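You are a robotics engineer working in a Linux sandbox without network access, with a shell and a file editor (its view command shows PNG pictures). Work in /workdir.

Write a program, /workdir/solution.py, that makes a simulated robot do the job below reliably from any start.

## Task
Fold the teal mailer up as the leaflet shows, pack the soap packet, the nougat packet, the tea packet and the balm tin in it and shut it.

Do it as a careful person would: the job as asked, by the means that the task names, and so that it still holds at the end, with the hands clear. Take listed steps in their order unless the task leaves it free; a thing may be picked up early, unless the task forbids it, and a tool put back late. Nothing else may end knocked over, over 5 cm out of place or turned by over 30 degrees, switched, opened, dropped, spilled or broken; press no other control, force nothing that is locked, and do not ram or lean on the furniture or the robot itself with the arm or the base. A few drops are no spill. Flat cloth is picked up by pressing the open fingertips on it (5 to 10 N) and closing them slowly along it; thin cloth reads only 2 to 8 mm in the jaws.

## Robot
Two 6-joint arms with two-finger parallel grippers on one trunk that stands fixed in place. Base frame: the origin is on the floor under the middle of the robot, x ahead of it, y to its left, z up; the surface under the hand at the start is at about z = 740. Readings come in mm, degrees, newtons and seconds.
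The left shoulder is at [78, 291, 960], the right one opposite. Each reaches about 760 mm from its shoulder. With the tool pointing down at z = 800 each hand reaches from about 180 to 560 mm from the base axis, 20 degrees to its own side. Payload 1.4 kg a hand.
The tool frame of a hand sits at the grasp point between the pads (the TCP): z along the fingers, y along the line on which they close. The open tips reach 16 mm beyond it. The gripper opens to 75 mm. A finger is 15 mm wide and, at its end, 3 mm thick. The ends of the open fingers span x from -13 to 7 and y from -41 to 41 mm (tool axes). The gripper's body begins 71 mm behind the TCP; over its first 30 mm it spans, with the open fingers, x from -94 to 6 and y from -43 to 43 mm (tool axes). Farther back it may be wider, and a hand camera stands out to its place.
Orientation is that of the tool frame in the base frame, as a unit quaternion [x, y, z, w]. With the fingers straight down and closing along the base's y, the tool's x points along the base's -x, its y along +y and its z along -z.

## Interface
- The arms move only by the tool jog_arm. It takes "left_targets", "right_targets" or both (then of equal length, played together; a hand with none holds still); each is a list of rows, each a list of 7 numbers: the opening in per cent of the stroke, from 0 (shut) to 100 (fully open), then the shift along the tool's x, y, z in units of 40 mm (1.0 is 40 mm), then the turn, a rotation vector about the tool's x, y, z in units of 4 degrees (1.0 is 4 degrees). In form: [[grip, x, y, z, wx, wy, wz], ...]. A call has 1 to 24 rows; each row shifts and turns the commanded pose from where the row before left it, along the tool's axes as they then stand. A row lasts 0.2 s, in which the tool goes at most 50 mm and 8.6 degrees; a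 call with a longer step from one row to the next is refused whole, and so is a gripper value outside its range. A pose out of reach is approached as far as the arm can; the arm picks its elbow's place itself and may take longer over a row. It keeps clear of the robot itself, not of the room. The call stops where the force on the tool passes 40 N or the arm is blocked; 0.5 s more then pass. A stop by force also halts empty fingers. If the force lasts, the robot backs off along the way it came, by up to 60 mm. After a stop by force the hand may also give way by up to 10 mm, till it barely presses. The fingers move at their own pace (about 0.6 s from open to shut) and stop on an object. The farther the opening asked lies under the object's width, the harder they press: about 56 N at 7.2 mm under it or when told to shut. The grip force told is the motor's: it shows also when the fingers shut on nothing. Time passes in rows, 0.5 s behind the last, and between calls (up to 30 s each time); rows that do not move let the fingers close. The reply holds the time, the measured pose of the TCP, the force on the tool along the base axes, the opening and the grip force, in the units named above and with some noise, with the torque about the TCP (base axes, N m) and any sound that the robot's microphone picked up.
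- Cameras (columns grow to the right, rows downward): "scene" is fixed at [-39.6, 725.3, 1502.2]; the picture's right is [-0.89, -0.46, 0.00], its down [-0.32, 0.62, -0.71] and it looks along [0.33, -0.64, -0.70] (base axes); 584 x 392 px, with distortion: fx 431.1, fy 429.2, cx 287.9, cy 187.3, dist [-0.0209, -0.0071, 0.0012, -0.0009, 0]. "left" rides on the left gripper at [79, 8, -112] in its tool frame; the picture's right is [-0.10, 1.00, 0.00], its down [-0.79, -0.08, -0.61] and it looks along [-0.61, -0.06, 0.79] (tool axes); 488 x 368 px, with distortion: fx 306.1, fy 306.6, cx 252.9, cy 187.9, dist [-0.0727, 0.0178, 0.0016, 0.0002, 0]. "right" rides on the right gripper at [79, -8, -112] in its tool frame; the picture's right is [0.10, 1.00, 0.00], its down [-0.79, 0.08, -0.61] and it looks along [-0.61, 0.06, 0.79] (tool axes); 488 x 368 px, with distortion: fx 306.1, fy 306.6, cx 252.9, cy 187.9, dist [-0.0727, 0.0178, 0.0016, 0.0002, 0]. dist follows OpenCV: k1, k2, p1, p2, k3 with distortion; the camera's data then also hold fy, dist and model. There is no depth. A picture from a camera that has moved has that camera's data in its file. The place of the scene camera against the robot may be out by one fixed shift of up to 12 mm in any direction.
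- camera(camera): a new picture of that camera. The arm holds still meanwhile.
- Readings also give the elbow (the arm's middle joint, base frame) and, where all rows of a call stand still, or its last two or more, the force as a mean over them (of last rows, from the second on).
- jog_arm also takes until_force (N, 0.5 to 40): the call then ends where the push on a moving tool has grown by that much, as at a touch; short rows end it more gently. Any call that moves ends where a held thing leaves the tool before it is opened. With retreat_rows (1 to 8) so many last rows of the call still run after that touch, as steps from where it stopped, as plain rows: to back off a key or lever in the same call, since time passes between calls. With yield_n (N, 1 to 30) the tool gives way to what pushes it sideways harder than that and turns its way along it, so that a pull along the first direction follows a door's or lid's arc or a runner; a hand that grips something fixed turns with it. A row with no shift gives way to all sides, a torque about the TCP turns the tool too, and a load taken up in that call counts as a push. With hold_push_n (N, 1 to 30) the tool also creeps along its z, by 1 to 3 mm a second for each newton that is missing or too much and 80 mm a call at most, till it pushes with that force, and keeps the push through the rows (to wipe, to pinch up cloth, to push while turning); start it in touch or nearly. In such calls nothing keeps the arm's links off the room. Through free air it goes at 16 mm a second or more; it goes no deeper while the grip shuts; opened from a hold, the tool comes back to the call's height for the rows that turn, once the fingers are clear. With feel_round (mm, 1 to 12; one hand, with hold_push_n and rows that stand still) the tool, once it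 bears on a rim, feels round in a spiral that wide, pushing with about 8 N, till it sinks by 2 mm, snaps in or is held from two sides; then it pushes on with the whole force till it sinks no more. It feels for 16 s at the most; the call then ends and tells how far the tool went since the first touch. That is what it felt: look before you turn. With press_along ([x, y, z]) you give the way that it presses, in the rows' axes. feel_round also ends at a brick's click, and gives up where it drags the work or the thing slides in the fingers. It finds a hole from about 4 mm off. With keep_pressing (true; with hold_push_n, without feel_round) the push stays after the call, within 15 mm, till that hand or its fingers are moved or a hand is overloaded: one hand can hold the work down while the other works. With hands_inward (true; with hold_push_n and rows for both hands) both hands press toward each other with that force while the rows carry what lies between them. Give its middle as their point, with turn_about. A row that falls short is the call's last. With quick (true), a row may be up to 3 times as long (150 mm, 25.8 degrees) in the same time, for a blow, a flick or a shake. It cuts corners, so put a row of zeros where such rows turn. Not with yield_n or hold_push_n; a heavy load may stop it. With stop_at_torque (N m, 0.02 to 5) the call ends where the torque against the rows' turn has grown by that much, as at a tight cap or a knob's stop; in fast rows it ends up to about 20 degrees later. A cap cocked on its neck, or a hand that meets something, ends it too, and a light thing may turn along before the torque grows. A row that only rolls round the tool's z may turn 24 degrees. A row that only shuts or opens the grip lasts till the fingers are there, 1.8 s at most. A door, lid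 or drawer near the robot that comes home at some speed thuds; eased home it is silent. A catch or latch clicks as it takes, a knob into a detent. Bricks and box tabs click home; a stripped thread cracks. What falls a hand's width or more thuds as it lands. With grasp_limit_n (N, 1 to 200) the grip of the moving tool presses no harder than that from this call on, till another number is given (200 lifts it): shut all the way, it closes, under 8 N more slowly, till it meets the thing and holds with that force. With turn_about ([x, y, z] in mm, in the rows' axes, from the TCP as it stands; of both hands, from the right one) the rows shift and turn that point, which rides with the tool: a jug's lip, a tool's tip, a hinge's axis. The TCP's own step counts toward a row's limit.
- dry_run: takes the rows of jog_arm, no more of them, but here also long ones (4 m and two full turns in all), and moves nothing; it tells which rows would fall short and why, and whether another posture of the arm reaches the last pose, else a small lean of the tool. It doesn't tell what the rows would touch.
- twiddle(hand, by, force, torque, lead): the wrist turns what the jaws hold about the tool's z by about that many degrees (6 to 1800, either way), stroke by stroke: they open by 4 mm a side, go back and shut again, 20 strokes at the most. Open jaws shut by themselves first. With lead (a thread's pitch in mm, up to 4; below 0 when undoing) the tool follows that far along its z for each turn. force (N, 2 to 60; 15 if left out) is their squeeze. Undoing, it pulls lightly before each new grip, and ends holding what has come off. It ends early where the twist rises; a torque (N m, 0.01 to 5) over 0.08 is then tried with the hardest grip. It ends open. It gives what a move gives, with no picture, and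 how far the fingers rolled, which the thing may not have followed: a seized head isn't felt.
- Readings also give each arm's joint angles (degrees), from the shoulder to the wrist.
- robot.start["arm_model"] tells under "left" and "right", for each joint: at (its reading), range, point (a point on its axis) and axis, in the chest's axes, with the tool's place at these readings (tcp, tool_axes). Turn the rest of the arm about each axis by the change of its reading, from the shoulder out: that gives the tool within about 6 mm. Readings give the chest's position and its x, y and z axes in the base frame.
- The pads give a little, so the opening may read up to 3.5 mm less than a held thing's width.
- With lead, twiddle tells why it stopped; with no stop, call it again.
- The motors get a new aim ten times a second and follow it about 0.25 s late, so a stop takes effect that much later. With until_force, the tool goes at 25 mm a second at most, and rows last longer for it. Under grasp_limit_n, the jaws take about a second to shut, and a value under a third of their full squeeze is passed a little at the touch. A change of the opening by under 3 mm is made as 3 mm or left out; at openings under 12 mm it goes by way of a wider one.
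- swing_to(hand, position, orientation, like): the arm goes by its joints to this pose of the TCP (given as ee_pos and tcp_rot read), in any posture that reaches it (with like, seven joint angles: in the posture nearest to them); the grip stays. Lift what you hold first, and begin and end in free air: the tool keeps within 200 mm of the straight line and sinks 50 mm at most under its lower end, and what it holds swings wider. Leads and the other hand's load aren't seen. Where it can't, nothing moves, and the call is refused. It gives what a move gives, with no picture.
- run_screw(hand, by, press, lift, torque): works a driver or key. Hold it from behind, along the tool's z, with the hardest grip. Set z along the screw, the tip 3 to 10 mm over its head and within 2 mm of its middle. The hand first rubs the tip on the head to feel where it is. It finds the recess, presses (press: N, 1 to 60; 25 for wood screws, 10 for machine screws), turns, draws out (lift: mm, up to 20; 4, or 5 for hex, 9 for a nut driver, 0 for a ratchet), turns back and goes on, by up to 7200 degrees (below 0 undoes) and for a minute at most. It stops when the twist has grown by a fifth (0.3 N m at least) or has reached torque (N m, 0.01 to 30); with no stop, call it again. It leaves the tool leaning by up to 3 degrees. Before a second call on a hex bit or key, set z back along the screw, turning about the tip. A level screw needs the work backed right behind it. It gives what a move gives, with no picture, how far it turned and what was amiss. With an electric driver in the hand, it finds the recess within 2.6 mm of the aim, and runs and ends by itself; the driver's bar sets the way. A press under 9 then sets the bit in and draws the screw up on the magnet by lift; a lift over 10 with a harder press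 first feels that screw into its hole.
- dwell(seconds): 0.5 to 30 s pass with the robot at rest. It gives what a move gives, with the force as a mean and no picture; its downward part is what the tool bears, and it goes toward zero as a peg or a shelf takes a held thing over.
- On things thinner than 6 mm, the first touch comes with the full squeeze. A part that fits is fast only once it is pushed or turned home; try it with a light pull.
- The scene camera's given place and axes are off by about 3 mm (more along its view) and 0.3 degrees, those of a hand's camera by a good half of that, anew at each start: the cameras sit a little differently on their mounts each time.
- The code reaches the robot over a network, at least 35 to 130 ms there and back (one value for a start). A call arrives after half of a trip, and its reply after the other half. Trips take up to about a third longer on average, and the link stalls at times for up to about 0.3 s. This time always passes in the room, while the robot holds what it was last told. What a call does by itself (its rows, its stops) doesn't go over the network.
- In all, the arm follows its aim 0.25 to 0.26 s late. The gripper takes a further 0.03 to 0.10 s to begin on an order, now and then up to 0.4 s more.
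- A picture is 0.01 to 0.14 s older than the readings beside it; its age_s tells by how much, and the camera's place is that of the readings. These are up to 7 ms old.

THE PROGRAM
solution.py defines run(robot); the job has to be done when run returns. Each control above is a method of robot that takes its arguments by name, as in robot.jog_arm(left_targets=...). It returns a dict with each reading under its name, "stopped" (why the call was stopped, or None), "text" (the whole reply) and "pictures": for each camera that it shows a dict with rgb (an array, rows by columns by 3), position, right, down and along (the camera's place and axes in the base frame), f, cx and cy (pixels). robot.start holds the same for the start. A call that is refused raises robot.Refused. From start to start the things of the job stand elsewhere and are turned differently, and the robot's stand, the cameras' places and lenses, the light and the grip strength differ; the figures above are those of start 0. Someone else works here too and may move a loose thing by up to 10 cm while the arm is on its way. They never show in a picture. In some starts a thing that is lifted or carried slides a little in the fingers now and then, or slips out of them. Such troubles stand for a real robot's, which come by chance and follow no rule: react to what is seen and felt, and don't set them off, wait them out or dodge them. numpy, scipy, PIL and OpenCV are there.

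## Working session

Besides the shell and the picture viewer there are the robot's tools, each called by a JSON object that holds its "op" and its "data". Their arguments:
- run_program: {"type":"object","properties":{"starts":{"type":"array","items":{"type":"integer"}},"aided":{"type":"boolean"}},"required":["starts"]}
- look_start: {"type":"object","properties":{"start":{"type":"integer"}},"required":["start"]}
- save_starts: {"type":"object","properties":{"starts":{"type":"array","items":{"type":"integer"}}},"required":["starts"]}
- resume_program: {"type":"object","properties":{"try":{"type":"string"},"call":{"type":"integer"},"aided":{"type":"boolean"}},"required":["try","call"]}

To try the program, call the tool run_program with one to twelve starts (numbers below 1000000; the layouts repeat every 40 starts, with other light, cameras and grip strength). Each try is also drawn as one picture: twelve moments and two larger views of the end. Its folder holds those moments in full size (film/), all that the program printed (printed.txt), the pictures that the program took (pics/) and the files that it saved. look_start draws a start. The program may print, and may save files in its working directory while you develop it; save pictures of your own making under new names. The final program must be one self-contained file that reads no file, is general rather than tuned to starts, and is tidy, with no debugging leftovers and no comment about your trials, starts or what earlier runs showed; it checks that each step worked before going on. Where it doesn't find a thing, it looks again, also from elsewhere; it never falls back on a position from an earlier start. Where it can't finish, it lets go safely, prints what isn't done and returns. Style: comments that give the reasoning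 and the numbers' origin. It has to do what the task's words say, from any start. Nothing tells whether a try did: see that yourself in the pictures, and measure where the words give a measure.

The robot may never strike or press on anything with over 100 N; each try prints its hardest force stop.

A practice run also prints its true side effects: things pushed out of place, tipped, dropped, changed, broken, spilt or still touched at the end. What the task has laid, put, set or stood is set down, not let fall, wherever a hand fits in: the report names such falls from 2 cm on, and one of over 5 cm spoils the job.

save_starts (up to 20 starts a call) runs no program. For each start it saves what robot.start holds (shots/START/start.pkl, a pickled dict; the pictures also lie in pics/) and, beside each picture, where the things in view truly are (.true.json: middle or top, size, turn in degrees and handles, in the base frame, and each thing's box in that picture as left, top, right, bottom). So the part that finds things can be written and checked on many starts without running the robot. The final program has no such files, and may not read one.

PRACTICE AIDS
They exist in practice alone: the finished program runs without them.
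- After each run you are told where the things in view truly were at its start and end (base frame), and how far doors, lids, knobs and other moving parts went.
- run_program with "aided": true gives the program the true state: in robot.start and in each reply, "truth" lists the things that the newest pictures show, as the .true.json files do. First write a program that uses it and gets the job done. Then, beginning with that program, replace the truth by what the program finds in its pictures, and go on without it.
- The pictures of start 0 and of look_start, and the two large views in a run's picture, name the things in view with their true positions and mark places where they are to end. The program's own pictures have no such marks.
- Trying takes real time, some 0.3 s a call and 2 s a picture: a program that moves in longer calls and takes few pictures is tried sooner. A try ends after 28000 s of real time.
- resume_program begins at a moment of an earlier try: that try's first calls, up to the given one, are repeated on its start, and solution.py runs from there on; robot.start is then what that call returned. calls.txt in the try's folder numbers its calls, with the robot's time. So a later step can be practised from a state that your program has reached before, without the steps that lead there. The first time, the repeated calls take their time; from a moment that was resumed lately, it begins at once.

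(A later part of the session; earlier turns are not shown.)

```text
truly, at the start (base frame, mm): teal mailer middle [314.0, 166.0, 741.0], turned -51.0 degrees; soap packet middle [204.0, 453.0, 751.0], turned -92.0 degrees; teal mailer inside top [317.0, 168.0, 743.0], turned -51.0 degrees; nougat packet middle [289.0, 451.0, 750.0], turned 81.0 degrees; tea packet middle [377.0, -189.0, 751.0], turned 7.0 degrees; balm tin middle [417.0, -291.0, 751.0], turned 146.0 degrees; teal mailer right front ear middle [325.0, 20.0, 741.0], turned to -0.0 degrees (shut 90.0, open 0.0); teal mailer front wall middle [248.0, 112.0, 741.0], turned to 0.0 degrees (shut 90.0, open 0.0); teal mailer right outer wall middle [395.0, 67.0, 741.0], turned to -0.0 degrees (shut 90.0, open 0.0); teal mailer right wall top middle [415.0, 42.0, 741.0], turned to 0.0 degrees (shut 90.0, open 0.0); teal mailer right inner wall middle [435.0, 17.0, 741.0], turned to 0.0 degrees (shut 90.0, open 0.0); teal mailer left back ear middle [303.0, 312.0, 741.0], turned to 0.0 degrees (shut 90.0, open 0.0); teal mailer left lid wing middle [377.0, 357.0, 741.0], turned to 0.0 degrees (shut 90.0, open 0.0); teal mailer left outer wall middle [233.0, 265.0, 741.0], turned to -0.0 degrees (shut 90.0, open 0.0); teal mailer left wall top middle [213.0, 290.0, 741.0], turned to 0.0 degrees (shut 90.0, open 0.0); teal mailer back wall middle [380.0, 220.0, 741.0], turned to -0.0 degrees (shut 90.0, open 0.0)
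truly, at the end (base frame, mm): teal mailer middle [456.0, -10.0, 741.0], turned -98.0 degrees; teal mailer right wall top middle [442.0, -104.0, 799.0], turned to 93.7 degrees (shut 90.0, open 0.0); teal mailer left wall top middle [470.0, 85.0, 800.0], turned to 88.3 degrees (shut 90.0, open 0.0); teal mailer right lid wing middle [444.0, -91.0, 778.0], turned to 103.6 degrees (shut 90.0, open 0.0); teal mailer right outer wall middle [442.0, -107.0, 771.0], turned to 89.5 degrees (shut 90.0, open 0.0); teal mailer right inner wall middle [443.0, -100.0, 771.0], turned to 85.5 degrees (shut 90.0, open 0.0); teal mailer left lid wing middle [468.0, 72.0, 778.0], turned to 102.9 degrees (shut 90.0, open 0.0); teal mailer left outer wall middle [470.0, 88.0, 771.0], turned to 89.5 degrees (shut 90.0, open 0.0); teal mailer left inner wall middle [469.0, 81.0, 771.0], turned to 91.0 degrees (shut 90.0, open 0.0); teal mailer lid middle [456.0, -10.0, 799.0], turned to 89.3 degrees (shut 90.0, open 0.0); teal mailer tuck flap middle [403.0, -2.0, 773.0], turned to 90.3 degrees (shut 90.0, open 0.0); teal mailer front wall middle [400.0, -1.0, 770.0], turned to 89.1 degrees (shut 90.0, open 0.0); teal mailer back wall middle [511.0, -18.0, 771.0], turned to 91.2 degrees (shut 90.0, open 0.0)
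truly, parts that move: teal mailer right front ear turns from 90 (shut) to 0 (open) degrees: -0 at the start, -11.3 to 136.4 on the way, 89.5 at the end; teal mailer front wall turns from 90 (shut) to 0 (open) degrees: 0 at the start, 0 to 140.2 on the way, 89.1 at the end; teal mailer right outer wall turns from 90 (shut) to 0 (open) degrees: -0 at the start, -0.1 to 90.4 on the way, 89.5 at the end; teal mailer right wall top turns from 90 (shut) to 0 (open) degrees: 0 at the start, 0 to 95.1 on the way, 93.7 at the end; teal mailer right inner wall turns from 90 (shut) to 0 (open) degrees: 0 at the start, -0.1 to 110.9 on the way, 85.5 at the end; teal mailer left back ear turns from 90 (shut) to 0 (open) degrees: 0 at the start, -1.1 to 160.7 on the way, 89.5 at the end; teal mailer left lid wing turns from 90 (shut) to 0 (open) degrees: 0 at the start, -1.4 to 172 on the way, 102.9 at the end; teal mailer left outer wall turns from 90 (shut) to 0 (open) degrees: -0 at the start, -0.1 to 89.8 on the way, 89.5 at the end
The mailer is folded, packed and shut.

start 204: the program ran to its end; ended at 1753 s after 1030 calls; force stops 0; side effects: none; picture: runs/155_start204/film.png
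truly, at the start (base frame, mm): teal mailer middle [462.0, -21.0, 741.0], turned -52.0 degrees; soap packet middle [653.0, 287.0, 751.0], turned 80.0 degrees; teal mailer inside top [466.0, -18.0, 743.0], turned -52.0 degrees; nougat packet middle [416.0, 253.0, 750.0], turned -124.0 degrees; tea packet middle [339.0, -196.0, 751.0], turned 57.0 degrees; balm tin middle [375.0, -375.0, 751.0], turned -1.0 degrees; teal mailer left inner wall middle [345.0, 131.0, 741.0], turned to 0.0 degrees (shut 90.0, open 0.0); teal mailer left wall top middle [365.0, 106.0, 741.0], turned to 0.0 degrees (shut 90.0, open 0.0); teal mailer left outer wall middle [385.0, 80.0, 741.0], turned to -0.0 degrees (shut 90.0, open 0.0); teal mailer left front ear middle [323.0, 23.0, 741.0], turned to -0.0 degrees (shut 90.0, open 0.0); teal mailer left back ear middle [456.0, 126.0, 741.0], turned to 0.0 degrees (shut 90.0, open 0.0); teal mailer front wall middle [395.0, -73.0, 741.0], turned to 0.0 degrees (shut 90.0, open 0.0); teal mailer back wall middle [530.0, 32.0, 741.0], turned to -0.0 degrees (shut 90.0, open 0.0); teal mailer left lid wing middle [531.0, 169.0, 741.0], turned to 0.0 degrees (shut 90.0, open 0.0); teal mailer lid middle [597.0, 83.0, 741.0], turned to -0.0 degrees (shut 90.0, open 0.0); teal mailer right front ear middle [469.0, -167.0, 741.0], turned to -0.0 degrees (shut 90.0, open 0.0)
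truly, at the end (base frame, mm): teal mailer right wall top middle [455.0, -95.0, 799.0], turned to 93.7 degrees (shut 90.0, open 0.0); teal mailer left wall top middle [470.0, 95.0, 800.0], turned to 89.7 degrees (shut 90.0, open 0.0); teal mailer right lid wing middle [456.0, -81.0, 779.0], turned to 105.8 degrees (shut 90.0, open 0.0); teal mailer right outer wall middle [455.0, -98.0, 771.0], turned to 89.5 degrees (shut 90.0, open 0.0); teal mailer right inner wall middle [455.0, -91.0, 771.0], turned to 85.5 degrees (shut 90.0, open 0.0); teal mailer left lid wing middle [469.0, 83.0, 778.0], turned to 102.2 degrees (shut 90.0, open 0.0); teal mailer left outer wall middle [471.0, 98.0, 771.0], turned to 89.5 degrees (shut 90.0, open 0.0); teal mailer left inner wall middle [470.0, 91.0, 771.0], turned to 89.6 degrees (shut 90.0, open 0.0); teal mailer tuck flap middle [409.0, 5.0, 773.0], turned to 90.6 degrees (shut 90.0, open 0.0); teal mailer lid middle [463.0, 0.0, 799.0], turned to 89.0 degrees (shut 90.0, open 0.0); teal mailer front wall middle [406.0, 5.0, 770.0], turned to 89.1 degrees (shut 90.0, open 0.0); teal mailer back wall middle [518.0, -4.0, 771.0], turned to 91.3 degrees (shut 90.0, open 0.0)
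truly, parts that move: teal mailer left inner wall turns from 90 (shut) to 0 (open) degrees: 0 at the start, 0 to 109.9 on the way, 89.6 at the end; teal mailer left wall top turns from 90 (shut) to 0 (open) degrees: 0 at the start, 0 to 99.1 on the way, 89.7 at the end; teal mailer left outer wall turns from 90 (shut) to 0 (open) degrees: -0 at the start, -0.4 to 90.4 on the way, 89.5 at the end; teal mailer left front ear turns from 90 (shut) to 0 (open) degrees: -0 at the start, -8.5 to 139.6 on the way, 89.5 at the end; teal mailer left back ear turns from 90 (shut) to 0 (open) degrees: 0 at the start, -1 to 162.1 on the way, 89.5 at the end; teal mailer front wall turns from 90 (shut) to 0 (open) degrees: 0 at the start, 0 to 138.9 on the way, 89.1 at the end; teal mailer back wall turns from 90 (shut) to 0 (open) degrees: -0 at the start, -0 to 137.6 on the way, 91.3 at the end; teal mailer left lid wing turns from 90 (shut) to 0 (open) degrees: 0 at the start, -0.3 to 172 on the way, 102.2 at the end
The mailer is folded, packed and shut.

start 205: the program ran to its end; ended at 1684 s after 1057 calls; force stops 0; side effects: none; picture: runs/155_start205/film.png
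truly, at the start (base frame, mm): teal mailer middle [451.0, 113.0, 741.0], turned -127.0 degrees; soap packet middle [363.0, 427.0, 751.0], turned 158.0 degrees; teal mailer inside top [454.0, 110.0, 743.0], turned -127.0 degrees; nougat packet middle [375.0, 316.0, 750.0], turned -169.0 degrees; tea packet middle [433.0, -187.0, 751.0], turned -136.0 degrees; balm tin middle [568.0, -321.0, 751.0], turned 52.0 degrees; teal mailer right inner wall middle [335.0, -40.0, 741.0], turned to 0.0 degrees (shut 90.0, open 0.0); teal mailer front wall middle [383.0, 164.0, 741.0], turned to 0.0 degrees (shut 90.0, open 0.0); teal mailer left front ear middle [456.0, 259.0, 741.0], turned to -0.0 degrees (shut 90.0, open 0.0); teal mailer right wall top middle [355.0, -15.0, 741.0], turned to 0.0 degrees (shut 90.0, open 0.0); teal mailer right outer wall middle [374.0, 11.0, 741.0], turned to -0.0 degrees (shut 90.0, open 0.0); teal mailer right front ear middle [312.0, 68.0, 741.0], turned to -0.0 degrees (shut 90.0, open 0.0); teal mailer left outer wall middle [528.0, 214.0, 741.0], turned to -0.0 degrees (shut 90.0, open 0.0); teal mailer left wall top middle [547.0, 240.0, 741.0], turned to 0.0 degrees (shut 90.0, open 0.0); teal mailer right back ear middle [446.0, -34.0, 741.0], turned to 0.0 degrees (shut 90.0, open 0.0); teal mailer left inner wall middle [567.0, 266.0, 741.0], turned to 0.0 degrees (shut 90.0, open 0.0)
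truly, at the end (base frame, mm): teal mailer right wall top middle [448.0, -101.0, 799.0], turned to 94.9 degrees (shut 90.0, open 0.0); teal mailer left wall top middle [472.0, 88.0, 800.0], turned to 86.8 degrees (shut 90.0, open 0.0); teal mailer right outer wall middle [447.0, -104.0, 771.0], turned to 89.6 degrees (shut 90.0, open 0.0); teal mailer right lid wing middle [449.0, -87.0, 778.0], turned to 105.2 degrees (shut 90.0, open 0.0); teal mailer right inner wall middle [448.0, -98.0, 770.0], turned to 85.1 degrees (shut 90.0, open 0.0); teal mailer left lid wing middle [470.0, 75.0, 778.0], turned to 102.0 degrees (shut 90.0, open 0.0); teal mailer left outer wall middle [472.0, 91.0, 771.0], turned to 89.5 degrees (shut 90.0, open 0.0); teal mailer left inner wall middle [471.0, 84.0, 771.0], turned to 92.5 degrees (shut 90.0, open 0.0); teal mailer tuck flap middle [406.0, 0.0, 772.0], turned to 90.1 degrees (shut 90.0, open 0.0); teal mailer front wall middle [403.0, 0.0, 770.0], turned to 89.1 degrees (shut 90.0, open 0.0); teal mailer lid middle [460.0, -7.0, 799.0], turned to 89.5 degrees (shut 90.0, open 0.0); teal mailer back wall middle [515.0, -14.0, 771.0], turned to 91.3 degrees (shut 90.0, open 0.0)
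truly, parts that move: teal mailer right inner wall turns from 90 (shut) to 0 (open) degrees: 0 at the start, 0 to 110.8 on the way, 85.1 at the end; teal mailer front wall turns from 90 (shut) to 0 (open) degrees: 0 at the start, 0 to 143.3 on the way, 89.1 at the end; teal mailer left front ear turns from 90 (shut) to 0 (open) degrees: -0 at the start, -19.6 to 152.7 on the way, 89.5 at the end; teal mailer right wall top turns from 90 (shut) to 0 (open) degrees: 0 at the start, 0 to 98.5 on the way, 94.9 at the end; teal mailer right outer wall turns from 90 (shut) to 0 (open) degrees: -0 at the start, -0.1 to 90.4 on the way, 89.6 at the end; teal mailer right front ear turns from 90 (shut) to 0 (open) degrees: -0 at the start, -19.6 to 139 on the way, 89.5 at the end; teal mailer left outer wall turns from 90 (shut) to 0 (open) degrees: -0 at the start, -0.1 to 89.9 on the way, 89.5 at the end; teal mailer left wall top turns from 90 (shut) to 0 (open) degrees: 0 at the start, 0 to 98.2 on the way, 86.8 at the end
The mailer is folded, packed and shut.

start 206: the program ran to its end; ended at 1786 s after 1035 calls; force stops 0; side effects: none; picture: runs/155_start206/film.png
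truly, at the start (base frame, mm): teal mailer middle [422.0, -94.0, 741.0], turned 67.0 degrees; soap packet middle [245.0, 244.0, 751.0], turned -50.0 degrees; teal mailer inside top [418.0, -92.0, 743.0], turned 67.0 degrees; nougat packet middle [361.0, 147.0, 750.0], turned 171.0 degrees; tea packet middle [600.0, -247.0, 751.0], turned -100.0 degrees; balm tin middle [218.0, -227.0, 751.0], turned -167.0 degrees; teal mailer right lid wing middle [309.0, 73.0, 741.0], turned to 0.0 degrees (shut 90.0, open 0.0); teal mailer lid middle [266.0, -26.0, 741.0], turned to -0.0 degrees (shut 90.0, open 0.0); teal mailer tuck flap middle [193.0, 6.0, 741.0], turned to -0.0 degrees (shut 90.0, open 0.0); teal mailer left outer wall middle [371.0, -211.0, 741.0], turned to -0.0 degrees (shut 90.0, open 0.0); teal mailer left wall top middle [358.0, -241.0, 741.0], turned to 0.0 degrees (shut 90.0, open 0.0); teal mailer left back ear middle [297.0, -170.0, 741.0], turned to 0.0 degrees (shut 90.0, open 0.0); teal mailer right back ear middle [392.0, 50.0, 741.0], turned to 0.0 degrees (shut 90.0, open 0.0); teal mailer left inner wall middle [345.0, -270.0, 741.0], turned to 0.0 degrees (shut 90.0, open 0.0); teal mailer back wall middle [343.0, -60.0, 741.0], turned to -0.0 degrees (shut 90.0, open 0.0); teal mailer left front ear middle [451.0, -237.0, 741.0], turned to -0.0 degrees (shut 90.0, open 0.0)
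truly, at the end (base frame, mm): teal mailer right wall top middle [453.0, -107.0, 799.0], turned to 93.8 degrees (shut 90.0, open 0.0); teal mailer left wall top middle [469.0, 83.0, 799.0], turned to 93.0 degrees (shut 90.0, open 0.0); teal mailer right lid wing middle [454.0, -94.0, 778.0], turned to 105.0 degrees (shut 90.0, open 0.0); teal mailer right outer wall middle [453.0, -111.0, 771.0], turned to 89.5 degrees (shut 90.0, open 0.0); teal mailer right inner wall middle [453.0, -103.0, 771.0], turned to 85.5 degrees (shut 90.0, open 0.0); teal mailer left lid wing middle [467.0, 70.0, 778.0], turned to 102.2 degrees (shut 90.0, open 0.0); teal mailer left outer wall middle [469.0, 86.0, 771.0], turned to 89.5 degrees (shut 90.0, open 0.0); teal mailer left inner wall middle [468.0, 79.0, 771.0], turned to 86.3 degrees (shut 90.0, open 0.0); teal mailer tuck flap middle [407.0, -8.0, 772.0], turned to 90.0 degrees (shut 90.0, open 0.0); teal mailer lid middle [461.0, -12.0, 799.0], turned to 89.6 degrees (shut 90.0, open 0.0); teal mailer front wall middle [404.0, -8.0, 770.0], turned to 89.1 degrees (shut 90.0, open 0.0); teal mailer back wall middle [517.0, -17.0, 771.0], turned to 91.3 degrees (shut 90.0, open 0.0)
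truly, parts that move: teal mailer right lid wing turns from 90 (shut) to 0 (open) degrees: 0 at the start, -0.1 to 172 on the way, 105 at the end; teal mailer lid turns from 90 (shut) to 0 (open) degrees: -0 at the start, -8.2 to 90.8 on the way, 89.6 at the end; teal mailer tuck flap turns from 90 (shut) to 0 (open) degrees: -0 at the start, -0 to 116 on the way, 90 at the end; teal mailer left outer wall turns from 90 (shut) to 0 (open) degrees: -0 at the start, -0.1 to 90.4 on the way, 89.5 at the end; teal mailer left wall top turns from 90 (shut) to 0 (open) degrees: 0 at the start, -0.1 to 99.2 on the way, 93 at the end; teal mailer left back ear turns from 90 (shut) to 0 (open) degrees: 0 at the start, -6.1 to 159 on the way, 89.5 at the end; teal mailer right back ear turns from 90 (shut) to 0 (open) degrees: 0 at the start, -6.1 to 128.2 on the way, 89.5 at the end; teal mailer left inner wall turns from 90 (shut) to 0 (open) degrees: 0 at the start, -0.6 to 107.5 on the way, 86.3 at the end
The mailer is folded, packed and shut.

start 207: the program ran to its end; ended at 1737 s after 1057 calls; force stops 0; side effects: none; picture: runs/155_start207/film.png
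truly, at the start (base frame, mm): teal mailer middle [501.0, 51.0, 741.0], turned 84.0 degrees; soap packet middle [486.0, 477.0, 751.0], turned 68.0 degrees; teal mailer inside top [497.0, 51.0, 743.0], turned 84.0 degrees; nougat packet middle [561.0, 369.0, 750.0], turned 100.0 degrees; tea packet middle [422.0, -259.0, 751.0], turned -77.0 degrees; balm tin middle [296.0, -128.0, 751.0], turned 29.0 degrees; teal mailer left lid wing middle [320.0, -38.0, 741.0], turned to 0.0 degrees (shut 90.0, open 0.0); teal mailer left back ear middle [404.0, -59.0, 741.0], turned to 0.0 degrees (shut 90.0, open 0.0); teal mailer left wall top middle [483.0, -108.0, 741.0], turned to 0.0 degrees (shut 90.0, open 0.0); teal mailer left outer wall middle [487.0, -76.0, 741.0], turned to -0.0 degrees (shut 90.0, open 0.0); teal mailer left inner wall middle [480.0, -140.0, 741.0], turned to 0.0 degrees (shut 90.0, open 0.0); teal mailer lid middle [333.0, 70.0, 741.0], turned to -0.0 degrees (shut 90.0, open 0.0); teal mailer back wall middle [416.0, 60.0, 741.0], turned to -0.0 degrees (shut 90.0, open 0.0); teal mailer tuck flap middle [253.0, 79.0, 741.0], turned to -0.0 degrees (shut 90.0, open 0.0); teal mailer left front ear middle [572.0, -78.0, 741.0], turned to -0.0 degrees (shut 90.0, open 0.0); teal mailer right lid wing middle [344.0, 178.0, 741.0], turned to 0.0 degrees (shut 90.0, open 0.0)
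truly, at the end (base frame, mm): teal mailer right wall top middle [455.0, -84.0, 799.0], turned to 94.0 degrees (shut 90.0, open 0.0); teal mailer left wall top middle [464.0, 106.0, 799.0], turned to 90.5 degrees (shut 90.0, open 0.0); teal mailer right outer wall middle [454.0, -87.0, 771.0], turned to 89.5 degrees (shut 90.0, open 0.0); teal mailer right lid wing middle [455.0, -70.0, 778.0], turned to 104.3 degrees (shut 90.0, open 0.0); teal mailer right inner wall middle [455.0, -80.0, 771.0], turned to 85.3 degrees (shut 90.0, open 0.0); teal mailer left lid wing middle [463.0, 94.0, 778.0], turned to 102.2 degrees (shut 90.0, open 0.0); teal mailer left outer wall middle [464.0, 110.0, 771.0], turned to 89.5 degrees (shut 90.0, open 0.0); teal mailer left inner wall middle [464.0, 103.0, 771.0], turned to 88.8 degrees (shut 90.0, open 0.0); teal mailer tuck flap middle [405.0, 14.0, 772.0], turned to 90.1 degrees (shut 90.0, open 0.0); teal mailer front wall middle [403.0, 14.0, 770.0], turned to 89.1 degrees (shut 90.0, open 0.0); teal mailer lid middle [460.0, 11.0, 799.0], turned to 89.5 degrees (shut 90.0, open 0.0); teal mailer back wall middle [515.0, 8.0, 771.0], turned to 91.3 degrees (shut 90.0, open 0.0)
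truly, parts that move: teal mailer left lid wing turns from 90 (shut) to 0 (open) degrees: 0 at the start, -0.5 to 172 on the way, 102.2 at the end; teal mailer left back ear turns from 90 (shut) to 0 (open) degrees: 0 at the start, -0.9 to 163.5 on the way, 89.5 at the end; teal mailer left wall top turns from 90 (shut) to 0 (open) degrees: 0 at the start, -0.5 to 99.2 on the way, 90.5 at the end; teal mailer left outer wall turns from 90 (shut) to 0 (open) degrees: -0 at the start, -0 to 90.4 on the way, 89.5 at the end; teal mailer left inner wall turns from 90 (shut) to 0 (open) degrees: 0 at the start, 0 to 106.7 on the way, 88.8 at the end; teal mailer lid turns from 90 (shut) to 0 (open) degrees: -0 at the start, -6.6 to 90.6 on the way, 89.5 at the end; teal mailer back wall turns from 90 (shut) to 0 (open) degrees: -0 at the start, -0 to 141.5 on the way, 91.3 at the end; teal mailer tuck flap turns from 90 (shut) to 0 (open) degrees: -0 at the start, -0 to 116 on the way, 90.1 at the end
The mailer is folded, packed and shut.

start 208: the program ran to its end; ended at 1754 s after 1066 calls; force stops 0; side effects: none; picture: runs/155_start208/film.png
truly, at the start (base frame, mm): teal mailer middle [376.0, -87.0, 741.0], turned -10.0 degrees; soap packet middle [225.0, 265.0, 751.0], turned -72.0 degrees; teal mailer inside top [376.0, -83.0, 743.0], turned -10.0 degrees; nougat packet middle [215.0, 170.0, 750.0], turned 69.0 degrees; tea packet middle [242.0, -246.0, 751.0], turned 179.0 degrees; balm tin middle [375.0, -298.0, 751.0], turned 119.0 degrees; teal mailer left lid wing middle [299.0, 100.0, 741.0], turned to 0.0 degrees (shut 90.0, open 0.0); teal mailer lid middle [405.0, 80.0, 741.0], turned to -0.0 degrees (shut 90.0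, open 0.0); teal mailer left back ear middle [273.0, 17.0, 741.0], turned to 0.0 degrees (shut 90.0, open 0.0); teal mailer tuck flap middle [419.0, 159.0, 741.0], turned to -0.0 degrees (shut 90.0, open 0.0); teal mailer back wall middle [391.0, -2.0, 741.0], turned to -0.0 degrees (shut 90.0, open 0.0); teal mailer left front ear middle [243.0, -148.0, 741.0], turned to -0.0 degrees (shut 90.0, open 0.0); teal mailer front wall middle [361.0, -171.0, 741.0], turned to 0.0 degrees (shut 90.0, open 0.0); teal mailer left outer wall middle [250.0, -64.0, 741.0], turned to -0.0 degrees (shut 90.0, open 0.0); teal mailer left wall top middle [218.0, -59.0, 741.0], turned to 0.0 degrees (shut 90.0, open 0.0); teal mailer right lid wing middle [512.0, 62.0, 741.0], turned to 0.0 degrees (shut 90.0, open 0.0)
truly, at the end (base frame, mm): teal mailer right wall top middle [447.0, -94.0, 799.0], turned to 93.8 degrees (shut 90.0, open 0.0); teal mailer left wall top middle [480.0, 94.0, 799.0], turned to 92.2 degrees (shut 90.0, open 0.0); teal mailer right outer wall middle [447.0, -97.0, 771.0], turned to 89.5 degrees (shut 90.0, open 0.0); teal mailer right lid wing middle [449.0, -80.0, 778.0], turned to 104.5 degrees (shut 90.0, open 0.0); teal mailer right inner wall middle [448.0, -90.0, 771.0], turned to 85.4 degrees (shut 90.0, open 0.0); teal mailer left lid wing middle [478.0, 81.0, 778.0], turned to 102.2 degrees (shut 90.0, open 0.0); teal mailer left outer wall middle [481.0, 97.0, 771.0], turned to 89.5 degrees (shut 90.0, open 0.0); teal mailer left inner wall middle [479.0, 90.0, 771.0], turned to 87.1 degrees (shut 90.0, open 0.0); teal mailer tuck flap middle [411.0, 9.0, 773.0], turned to 90.3 degrees (shut 90.0, open 0.0); teal mailer front wall middle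 [408.0, 10.0, 770.0], turned to 89.1 degrees (shut 90.0, open 0.0); teal mailer lid middle [464.0, 0.0, 799.0], turned to 89.3 degrees (shut 90.0, open 0.0); teal mailer back wall middle [519.0, -10.0, 771.0], turned to 91.3 degrees (shut 90.0, open 0.0)
truly, parts that move: teal mailer left lid wing turns from 90 (shut) to 0 (open) degrees: 0 at the start, -1.3 to 172 on the way, 102.2 at the end; teal mailer lid turns from 90 (shut) to 0 (open) degrees: -0 at the start, -8.5 to 90.6 on the way, 89.3 at the end; teal mailer left back ear turns from 90 (shut) to 0 (open) degrees: 0 at the start, -1 to 166.7 on the way, 89.5 at the end; teal mailer tuck flap turns from 90 (shut) to 0 (open) degrees: -0 at the start, -0 to 116 on the way, 90.3 at the end; teal mailer back wall turns from 90 (shut) to 0 (open) degrees: -0 at the start, -0.1 to 138.7 on the way, 91.3 at the end; teal mailer left front ear turns from 90 (shut) to 0 (open) degrees: -0 at the start, -11.4 to 136.2 on the way, 89.5 at the end; teal mailer front wall turns from 90 (shut) to 0 (open) degrees: 0 at the start, 0 to 140.3 on the way, 89.1 at the end; teal mailer left outer wall turns from 90 (shut) to 0 (open) degrees: -0 at the start, -0.1 to 90.4 on the way, 89.5 at the end
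The mailer is folded, packed and shut.

start 209: the program ran to its end; ended at 1662 s after 1030 calls; force stops 0; side effects: none; picture: runs/155_start209/film.png
truly, at the start (base frame, mm): teal mailer middle [437.0, -33.0, 741.0], turned 172.0 degrees; soap packet middle [334.0, 243.0, 751.0], turned -110.0 degrees; teal mailer inside top [436.0, -37.0, 743.0], turned 172.0 degrees; nougat packet middle [239.0, 145.0, 750.0], turned 124.0 degrees; tea packet middle [340.0, -400.0, 751.0], turned 10.0 degrees; balm tin middle [507.0, -381.0, 751.0], turned 95.0 degrees; teal mailer right front ear middle [331.0, 68.0, 741.0], turned to -0.0 degrees (shut 90.0, open 0.0); teal mailer right lid wing middle [305.0, -186.0, 741.0], turned to 0.0 degrees (shut 90.0, open 0.0); teal mailer right outer wall middle [311.0, -14.0, 741.0], turned to -0.0 degrees (shut 90.0, open 0.0); teal mailer right wall top middle [279.0, -10.0, 741.0], turned to 0.0 degrees (shut 90.0, open 0.0); teal mailer right back ear middle [306.0, -99.0, 741.0], turned to 0.0 degrees (shut 90.0, open 0.0); teal mailer right inner wall middle [247.0, -5.0, 741.0], turned to 0.0 degrees (shut 90.0, open 0.0); teal mailer front wall middle [449.0, 51.0, 741.0], turned to 0.0 degrees (shut 90.0, open 0.0); teal mailer lid middle [412.0, -201.0, 741.0], turned to -0.0 degrees (shut 90.0, open 0.0); teal mailer back wall middle [424.0, -118.0, 741.0], turned to -0.0 degrees (shut 90.0, open 0.0); teal mailer tuck flap middle [400.0, -280.0, 741.0], turned to -0.0 degrees (shut 90.0, open 0.0)
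truly, at the end (base frame, mm): teal mailer right wall top middle [454.0, -92.0, 799.0], turned to 93.8 degrees (shut 90.0, open 0.0); teal mailer left wall top middle [457.0, 99.0, 800.0], turned to 85.9 degrees (shut 90.0, open 0.0); teal mailer right lid wing middle [454.0, -79.0, 778.0], turned to 103.0 degrees (shut 90.0, open 0.0); teal mailer right outer wall middle [454.0, -95.0, 771.0], turned to 89.5 degrees (shut 90.0, open 0.0); teal mailer right inner wall middle [454.0, -88.0, 771.0], turned to 85.5 degrees (shut 90.0, open 0.0); teal mailer left lid wing middle [456.0, 86.0, 778.0], turned to 102.3 degrees (shut 90.0, open 0.0); teal mailer left outer wall middle [457.0, 102.0, 771.0], turned to 89.5 degrees (shut 90.0, open 0.0); teal mailer left inner wall middle [457.0, 95.0, 771.0], turned to 93.4 degrees (shut 90.0, open 0.0); teal mailer tuck flap middle [401.0, 4.0, 773.0], turned to 90.6 degrees (shut 90.0, open 0.0); teal mailer front wall middle [398.0, 4.0, 770.0], turned to 89.1 degrees (shut 90.0, open 0.0); teal mailer lid middle [456.0, 4.0, 799.0], turned to 89.0 degrees (shut 90.0, open 0.0); teal mailer back wall middle [511.0, 3.0, 771.0], turned to 91.2 degrees (shut 90.0, open 0.0)
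truly, parts that move: teal mailer right front ear turns from 90 (shut) to 0 (open) degrees: -0 at the start, -7.7 to 133 on the way, 89.5 at the end; teal mailer right lid wing turns from 90 (shut) to 0 (open) degrees: 0 at the start, 0 to 172 on the way, 103 at the end; teal mailer right outer wall turns from 90 (shut) to 0 (open) degrees: -0 at the start, -0.1 to 90.4 on the way, 89.5 at the end; teal mailer right wall top turns from 90 (shut) to 0 (open) degrees: 0 at the start, 0 to 97.1 on the way, 93.8 at the end; teal mailer right back ear turns from 90 (shut) to 0 (open) degrees: 0 at the start, -4.5 to 128 on the way, 89.5 at the end; teal mailer right inner wall turns from 90 (shut) to 0 (open) degrees: 0 at the start, 0 to 107.3 on the way, 85.5 at the end; teal mailer front wall turns from 90 (shut) to 0 (open) degrees: 0 at the start, 0 to 138.5 on the way, 89.1 at the end; teal mailer lid turns from 90 (shut) to 0 (open) degrees: -0 at the start, -5.6 to 90.2 on the way, 89 at the end
The mailer is folded, packed and shut.

start 210: the program ran to its end; ended at 1687 s after 1039 calls; force stops 0; side effects: none; picture: runs/155_start210/film.png
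truly, at the start (base frame, mm): teal mailer middle [303.0, -163.0, 741.0], turned -14.0 degrees; soap packet middle [193.0, 130.0, 751.0], turned 75.0 degrees; teal mailer inside top [304.0, -159.0, 743.0], turned -14.0 degrees; nougat packet middle [292.0, 197.0, 750.0], turned 173.0 degrees; tea packet middle [235.0, -547.0, 751.0], turned -50.0 degrees; balm tin middle [463.0, -475.0, 751.0], turned 91.0 degrees; teal mailer left lid wing middle [240.0, 29.0, 741.0], turned to 0.0 degrees (shut 90.0, open 0.0); teal mailer lid middle [344.0, 2.0, 741.0], turned to -0.0 degrees (shut 90.0, open 0.0); teal mailer left back ear middle [207.0, -52.0, 741.0], turned to 0.0 degrees (shut 90.0, open 0.0); teal mailer back wall middle [324.0, -80.0, 741.0], turned to -0.0 degrees (shut 90.0, open 0.0); teal mailer right front ear middle [399.0, -273.0, 741.0], turned to -0.0 degrees (shut 90.0, open 0.0); teal mailer front wall middle [282.0, -245.0, 741.0], turned to 0.0 degrees (shut 90.0, open 0.0); teal mailer tuck flap middle [364.0, 80.0, 741.0], turned to -0.0 degrees (shut 90.0, open 0.0); teal mailer left outer wall middle [180.0, -132.0, 741.0], turned to -0.0 degrees (shut 90.0, open 0.0); teal mailer left wall top middle [148.0, -124.0, 741.0], turned to -0.0 degrees (shut 90.0, open 0.0); teal mailer right lid wing middle [450.0, -24.0, 741.0], turned to 0.0 degrees (shut 90.0, open 0.0)
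truly, at the end (base frame, mm): teal mailer right wall top middle [454.0, -106.0, 799.0], turned to 93.7 degrees (shut 90.0, open 0.0); teal mailer left wall top middle [459.0, 84.0, 800.0], turned to 86.8 degrees (shut 90.0, open 0.0); teal mailer right outer wall middle [453.0, -110.0, 771.0], turned to 89.5 degrees (shut 90.0, open 0.0); teal mailer right lid wing middle [454.0, -94.0, 776.0], turned to 102.2 degrees (shut 90.0, open 0.0); teal mailer right inner wall middle [454.0, -102.0, 771.0], turned to 85.6 degrees (shut 90.0, open 0.0); teal mailer left outer wall middle [459.0, 87.0, 771.0], turned to 89.5 degrees (shut 90.0, open 0.0); teal mailer left lid wing middle [459.0, 71.0, 776.0], turned to 102.2 degrees (shut 90.0, open 0.0); teal mailer left inner wall middle [459.0, 80.0, 771.0], turned to 92.5 degrees (shut 90.0, open 0.0); teal mailer front wall middle [399.0, -10.0, 770.0], turned to 89.1 degrees (shut 90.0, open 0.0); teal mailer tuck flap middle [402.0, -10.0, 769.0], turned to 88.4 degrees (shut 90.0, open 0.0); teal mailer lid middle [457.0, -11.0, 797.0], turned to 91.1 degrees (shut 90.0, open 0.0); teal mailer back wall middle [512.0, -13.0, 771.0], turned to 91.3 degrees (shut 90.0, open 0.0)
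truly, parts that move: teal mailer left lid wing turns from 90 (shut) to 0 (open) degrees: 0 at the start, -1.2 to 172 on the way, 102.2 at the end; teal mailer lid turns from 90 (shut) to 0 (open) degrees: -0 at the start, -6.2 to 91.1 on the way, 91.1 at the end; teal mailer left back ear turns from 90 (shut) to 0 (open) degrees: 0 at the start, -1.1 to 161.4 on the way, 89.5 at the end; teal mailer back wall turns from 90 (shut) to 0 (open) degrees: -0 at the start, -0 to 137.1 on the way, 91.3 at the end; teal mailer right front ear turns from 90 (shut) to 0 (open) degrees: -0 at the start, -9.7 to 134.6 on the way, 89.5 at the end; teal mailer front wall turns from 90 (shut) to 0 (open) degrees: 0 at the start, 0 to 139.4 on the way, 89.1 at the end; teal mailer tuck flap turns from 90 (shut) to 0 (open) degrees: -0 at the start, -0 to 116 on the way, 88.4 at the end; teal mailer left outer wall turns from 90 (shut) to 0 (open) degrees: -0 at the start, -0.1 to 90.4 on the way, 89.5 at the end
The mailer is folded, packed and shut.

start 211: the program ran to its end; ended at 1753 s after 1089 calls; force stops 0; side effects: none; picture: runs/155_start211/film.png
truly, at the start (base frame, mm): teal mailer middle [408.0, 15.0, 741.0], turned -169.0 degrees; soap packet middle [311.0, 223.0, 751.0], turned 16.0 degrees; teal mailer inside top [409.0, 11.0, 743.0], turned -169.0 degrees; nougat packet middle [434.0, 221.0, 750.0], turned 96.0 degrees; tea packet middle [304.0, -332.0, 751.0], turned -11.0 degrees; balm tin middle [568.0, -292.0, 751.0], turned 71.0 degrees; teal mailer right front ear middle [275.0, 75.0, 741.0], turned to -0.0 degrees (shut 90.0, open 0.0); teal mailer front wall middle [392.0, 99.0, 741.0], turned to 0.0 degrees (shut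 90.0, open 0.0); teal mailer right back ear middle [307.0, -90.0, 741.0], turned to 0.0 degrees (shut 90.0, open 0.0); teal mailer right lid wing middle [335.0, -173.0, 741.0], turned to 0.0 degrees (shut 90.0, open 0.0); teal mailer right outer wall middle [283.0, -9.0, 741.0], turned to -0.0 degrees (shut 90.0, open 0.0); teal mailer right wall top middle [252.0, -16.0, 741.0], turned to 0.0 degrees (shut 90.0, open 0.0); teal mailer back wall middle [425.0, -69.0, 741.0], turned to -0.0 degrees (shut 90.0, open 0.0); teal mailer lid middle [441.0, -151.0, 741.0], turned to -0.0 degrees (shut 90.0, open 0.0); teal mailer right inner wall middle [220.0, -22.0, 741.0], turned to 0.0 degrees (shut 90.0, open 0.0); teal mailer left front ear middle [510.0, 121.0, 741.0], turned to -0.0 degrees (shut 90.0, open 0.0)
truly, at the end (base frame, mm): teal mailer right wall top middle [444.0, -104.0, 799.0], turned to 93.8 degrees (shut 90.0, open 0.0); teal mailer left wall top middle [474.0, 84.0, 799.0], turned to 91.8 degrees (shut 90.0, open 0.0); teal mailer right outer wall middle [443.0, -107.0, 771.0], turned to 89.5 degrees (shut 90.0, open 0.0); teal mailer right lid wing middle [445.0, -91.0, 778.0], turned to 103.8 degrees (shut 90.0, open 0.0); teal mailer right inner wall middle [444.0, -100.0, 771.0], turned to 85.5 degrees (shut 90.0, open 0.0); teal mailer left lid wing middle [471.0, 72.0, 778.0], turned to 102.2 degrees (shut 90.0, open 0.0); teal mailer left outer wall middle [474.0, 87.0, 771.0], turned to 89.5 degrees (shut 90.0, open 0.0); teal mailer left inner wall middle [473.0, 80.0, 771.0], turned to 87.5 degrees (shut 90.0, open 0.0); teal mailer front wall middle [402.0, -1.0, 770.0], turned to 89.1 degrees (shut 90.0, open 0.0); teal mailer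 tuck flap middle [405.0, -1.0, 772.0], turned to 89.7 degrees (shut 90.0, open 0.0); teal mailer lid middle [459.0, -10.0, 798.0], turned to 89.9 degrees (shut 90.0, open 0.0); teal mailer back wall middle [514.0, -19.0, 771.0], turned to 91.3 degrees (shut 90.0, open 0.0)
truly, parts that move: teal mailer right front ear turns from 90 (shut) to 0 (open) degrees: -0 at the start, -18.6 to 139.9 on the way, 89.5 at the end; teal mailer front wall turns from 90 (shut) to 0 (open) degrees: 0 at the start, 0 to 143 on the way, 89.1 at the end; teal mailer right back ear turns from 90 (shut) to 0 (open) degrees: 0 at the start, -5.2 to 129.3 on the way, 89.5 at the end; teal mailer right lid wing turns from 90 (shut) to 0 (open) degrees: 0 at the start, 0 to 172 on the way, 103.8 at the end; teal mailer right outer wall turns from 90 (shut) to 0 (open) degrees: -0 at the start, -0.1 to 90.4 on the way, 89.5 at the end; teal mailer right wall top turns from 90 (shut) to 0 (open) degrees: 0 at the start, 0 to 95 on the way, 93.8 at the end; teal mailer back wall turns from 90 (shut) to 0 (open) degrees: -0 at the start, -0 to 137.3 on the way, 91.3 at the end; teal mailer lid turns from 90 (shut) to 0 (open) degrees: -0 at the start, -8 to 91.1 on the way, 89.9 at the end
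The mailer is folded, packed and shut.
```

```bash
cd /workdir && cmp solution.py bak/solution_155.py && echo same; ls runs/155_start200; cat runs/155_start200/printed.txt; tail -30 runs/155_start200/calls.txt; ls runs/155_start200/pics
```

```text
same
calls.txt
film
film.png
pics
printed.txt
solution.py
Stopped because the right arm can't reach where it has to go. Not done: move the things out of the way, lay the blank ready, measure it again, stand the back wall up, stand the front wall up, fold the ears in, stand the outer side walls up, lock the inner walls, pack the four things, fold the lid's wings, shut the lid.
76 126.2 s dwell
77 126.3 s camera
78 129.6 s jog_arm
79 130.7 s dwell
80 130.8 s camera
81 131.9 s dwell
82 132.0 s camera
83 136.7 s jog_arm
84 137.7 s dwell
85 137.8 s camera
86 138.9 s dwell
87 139.0 s camera
88 141.8 s jog_arm
89 142.8 s dwell
90 142.9 s camera
91 144.0 s dwell
92 144.1 s camera
93 149.6 s jog_arm
94 151.3 s jog_arm
95 157.9 s jog_arm
96 163.4 s jog_arm
97 165.2 s jog_arm
98 166.3 s dwell
99 166.3 s camera
100 167.2 s jog_arm
101 172.6 s jog_arm
102 178.1 s jog_arm
103 179.9 s jog_arm
104 180.7 s jog_arm
105 181.4 s jog_arm
000_left.json
000_left.png
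000_right.json
000_right.png
000_scene.json
000_scene.png
005_left.json
005_left.png
009_left.json
009_left.png
013_left.json
013_left.png
016_left.json
016_left.png
020_left.json
020_left.png
023_left.json
023_left.png
028_right.json
028_right.png
032_right.json
032_right.png
036_right.json
036_right.png
040_right.json
040_right.png
043_right.json
043_right.png
047_right.json
047_right.png
052_left.json
052_left.png
054_right.json
054_right.png
058_left.json
058_left.png
060_right.json
060_right.png
064_left.json
064_left.png
066_right.json
066_right.png
070_left.json
070_left.png
072_right.json
072_right.png
082_right.json
082_right.png
093_left.json
093_left.png
096_right.json
096_right.png
099_left.json
099_left.png
101_right.json
101_right.png
105_left.json
105_left.png
107_right.json
107_right.png
110_left.json
110_left.png
113_right.json
113_right.png
122_right.json
122_right.png
```

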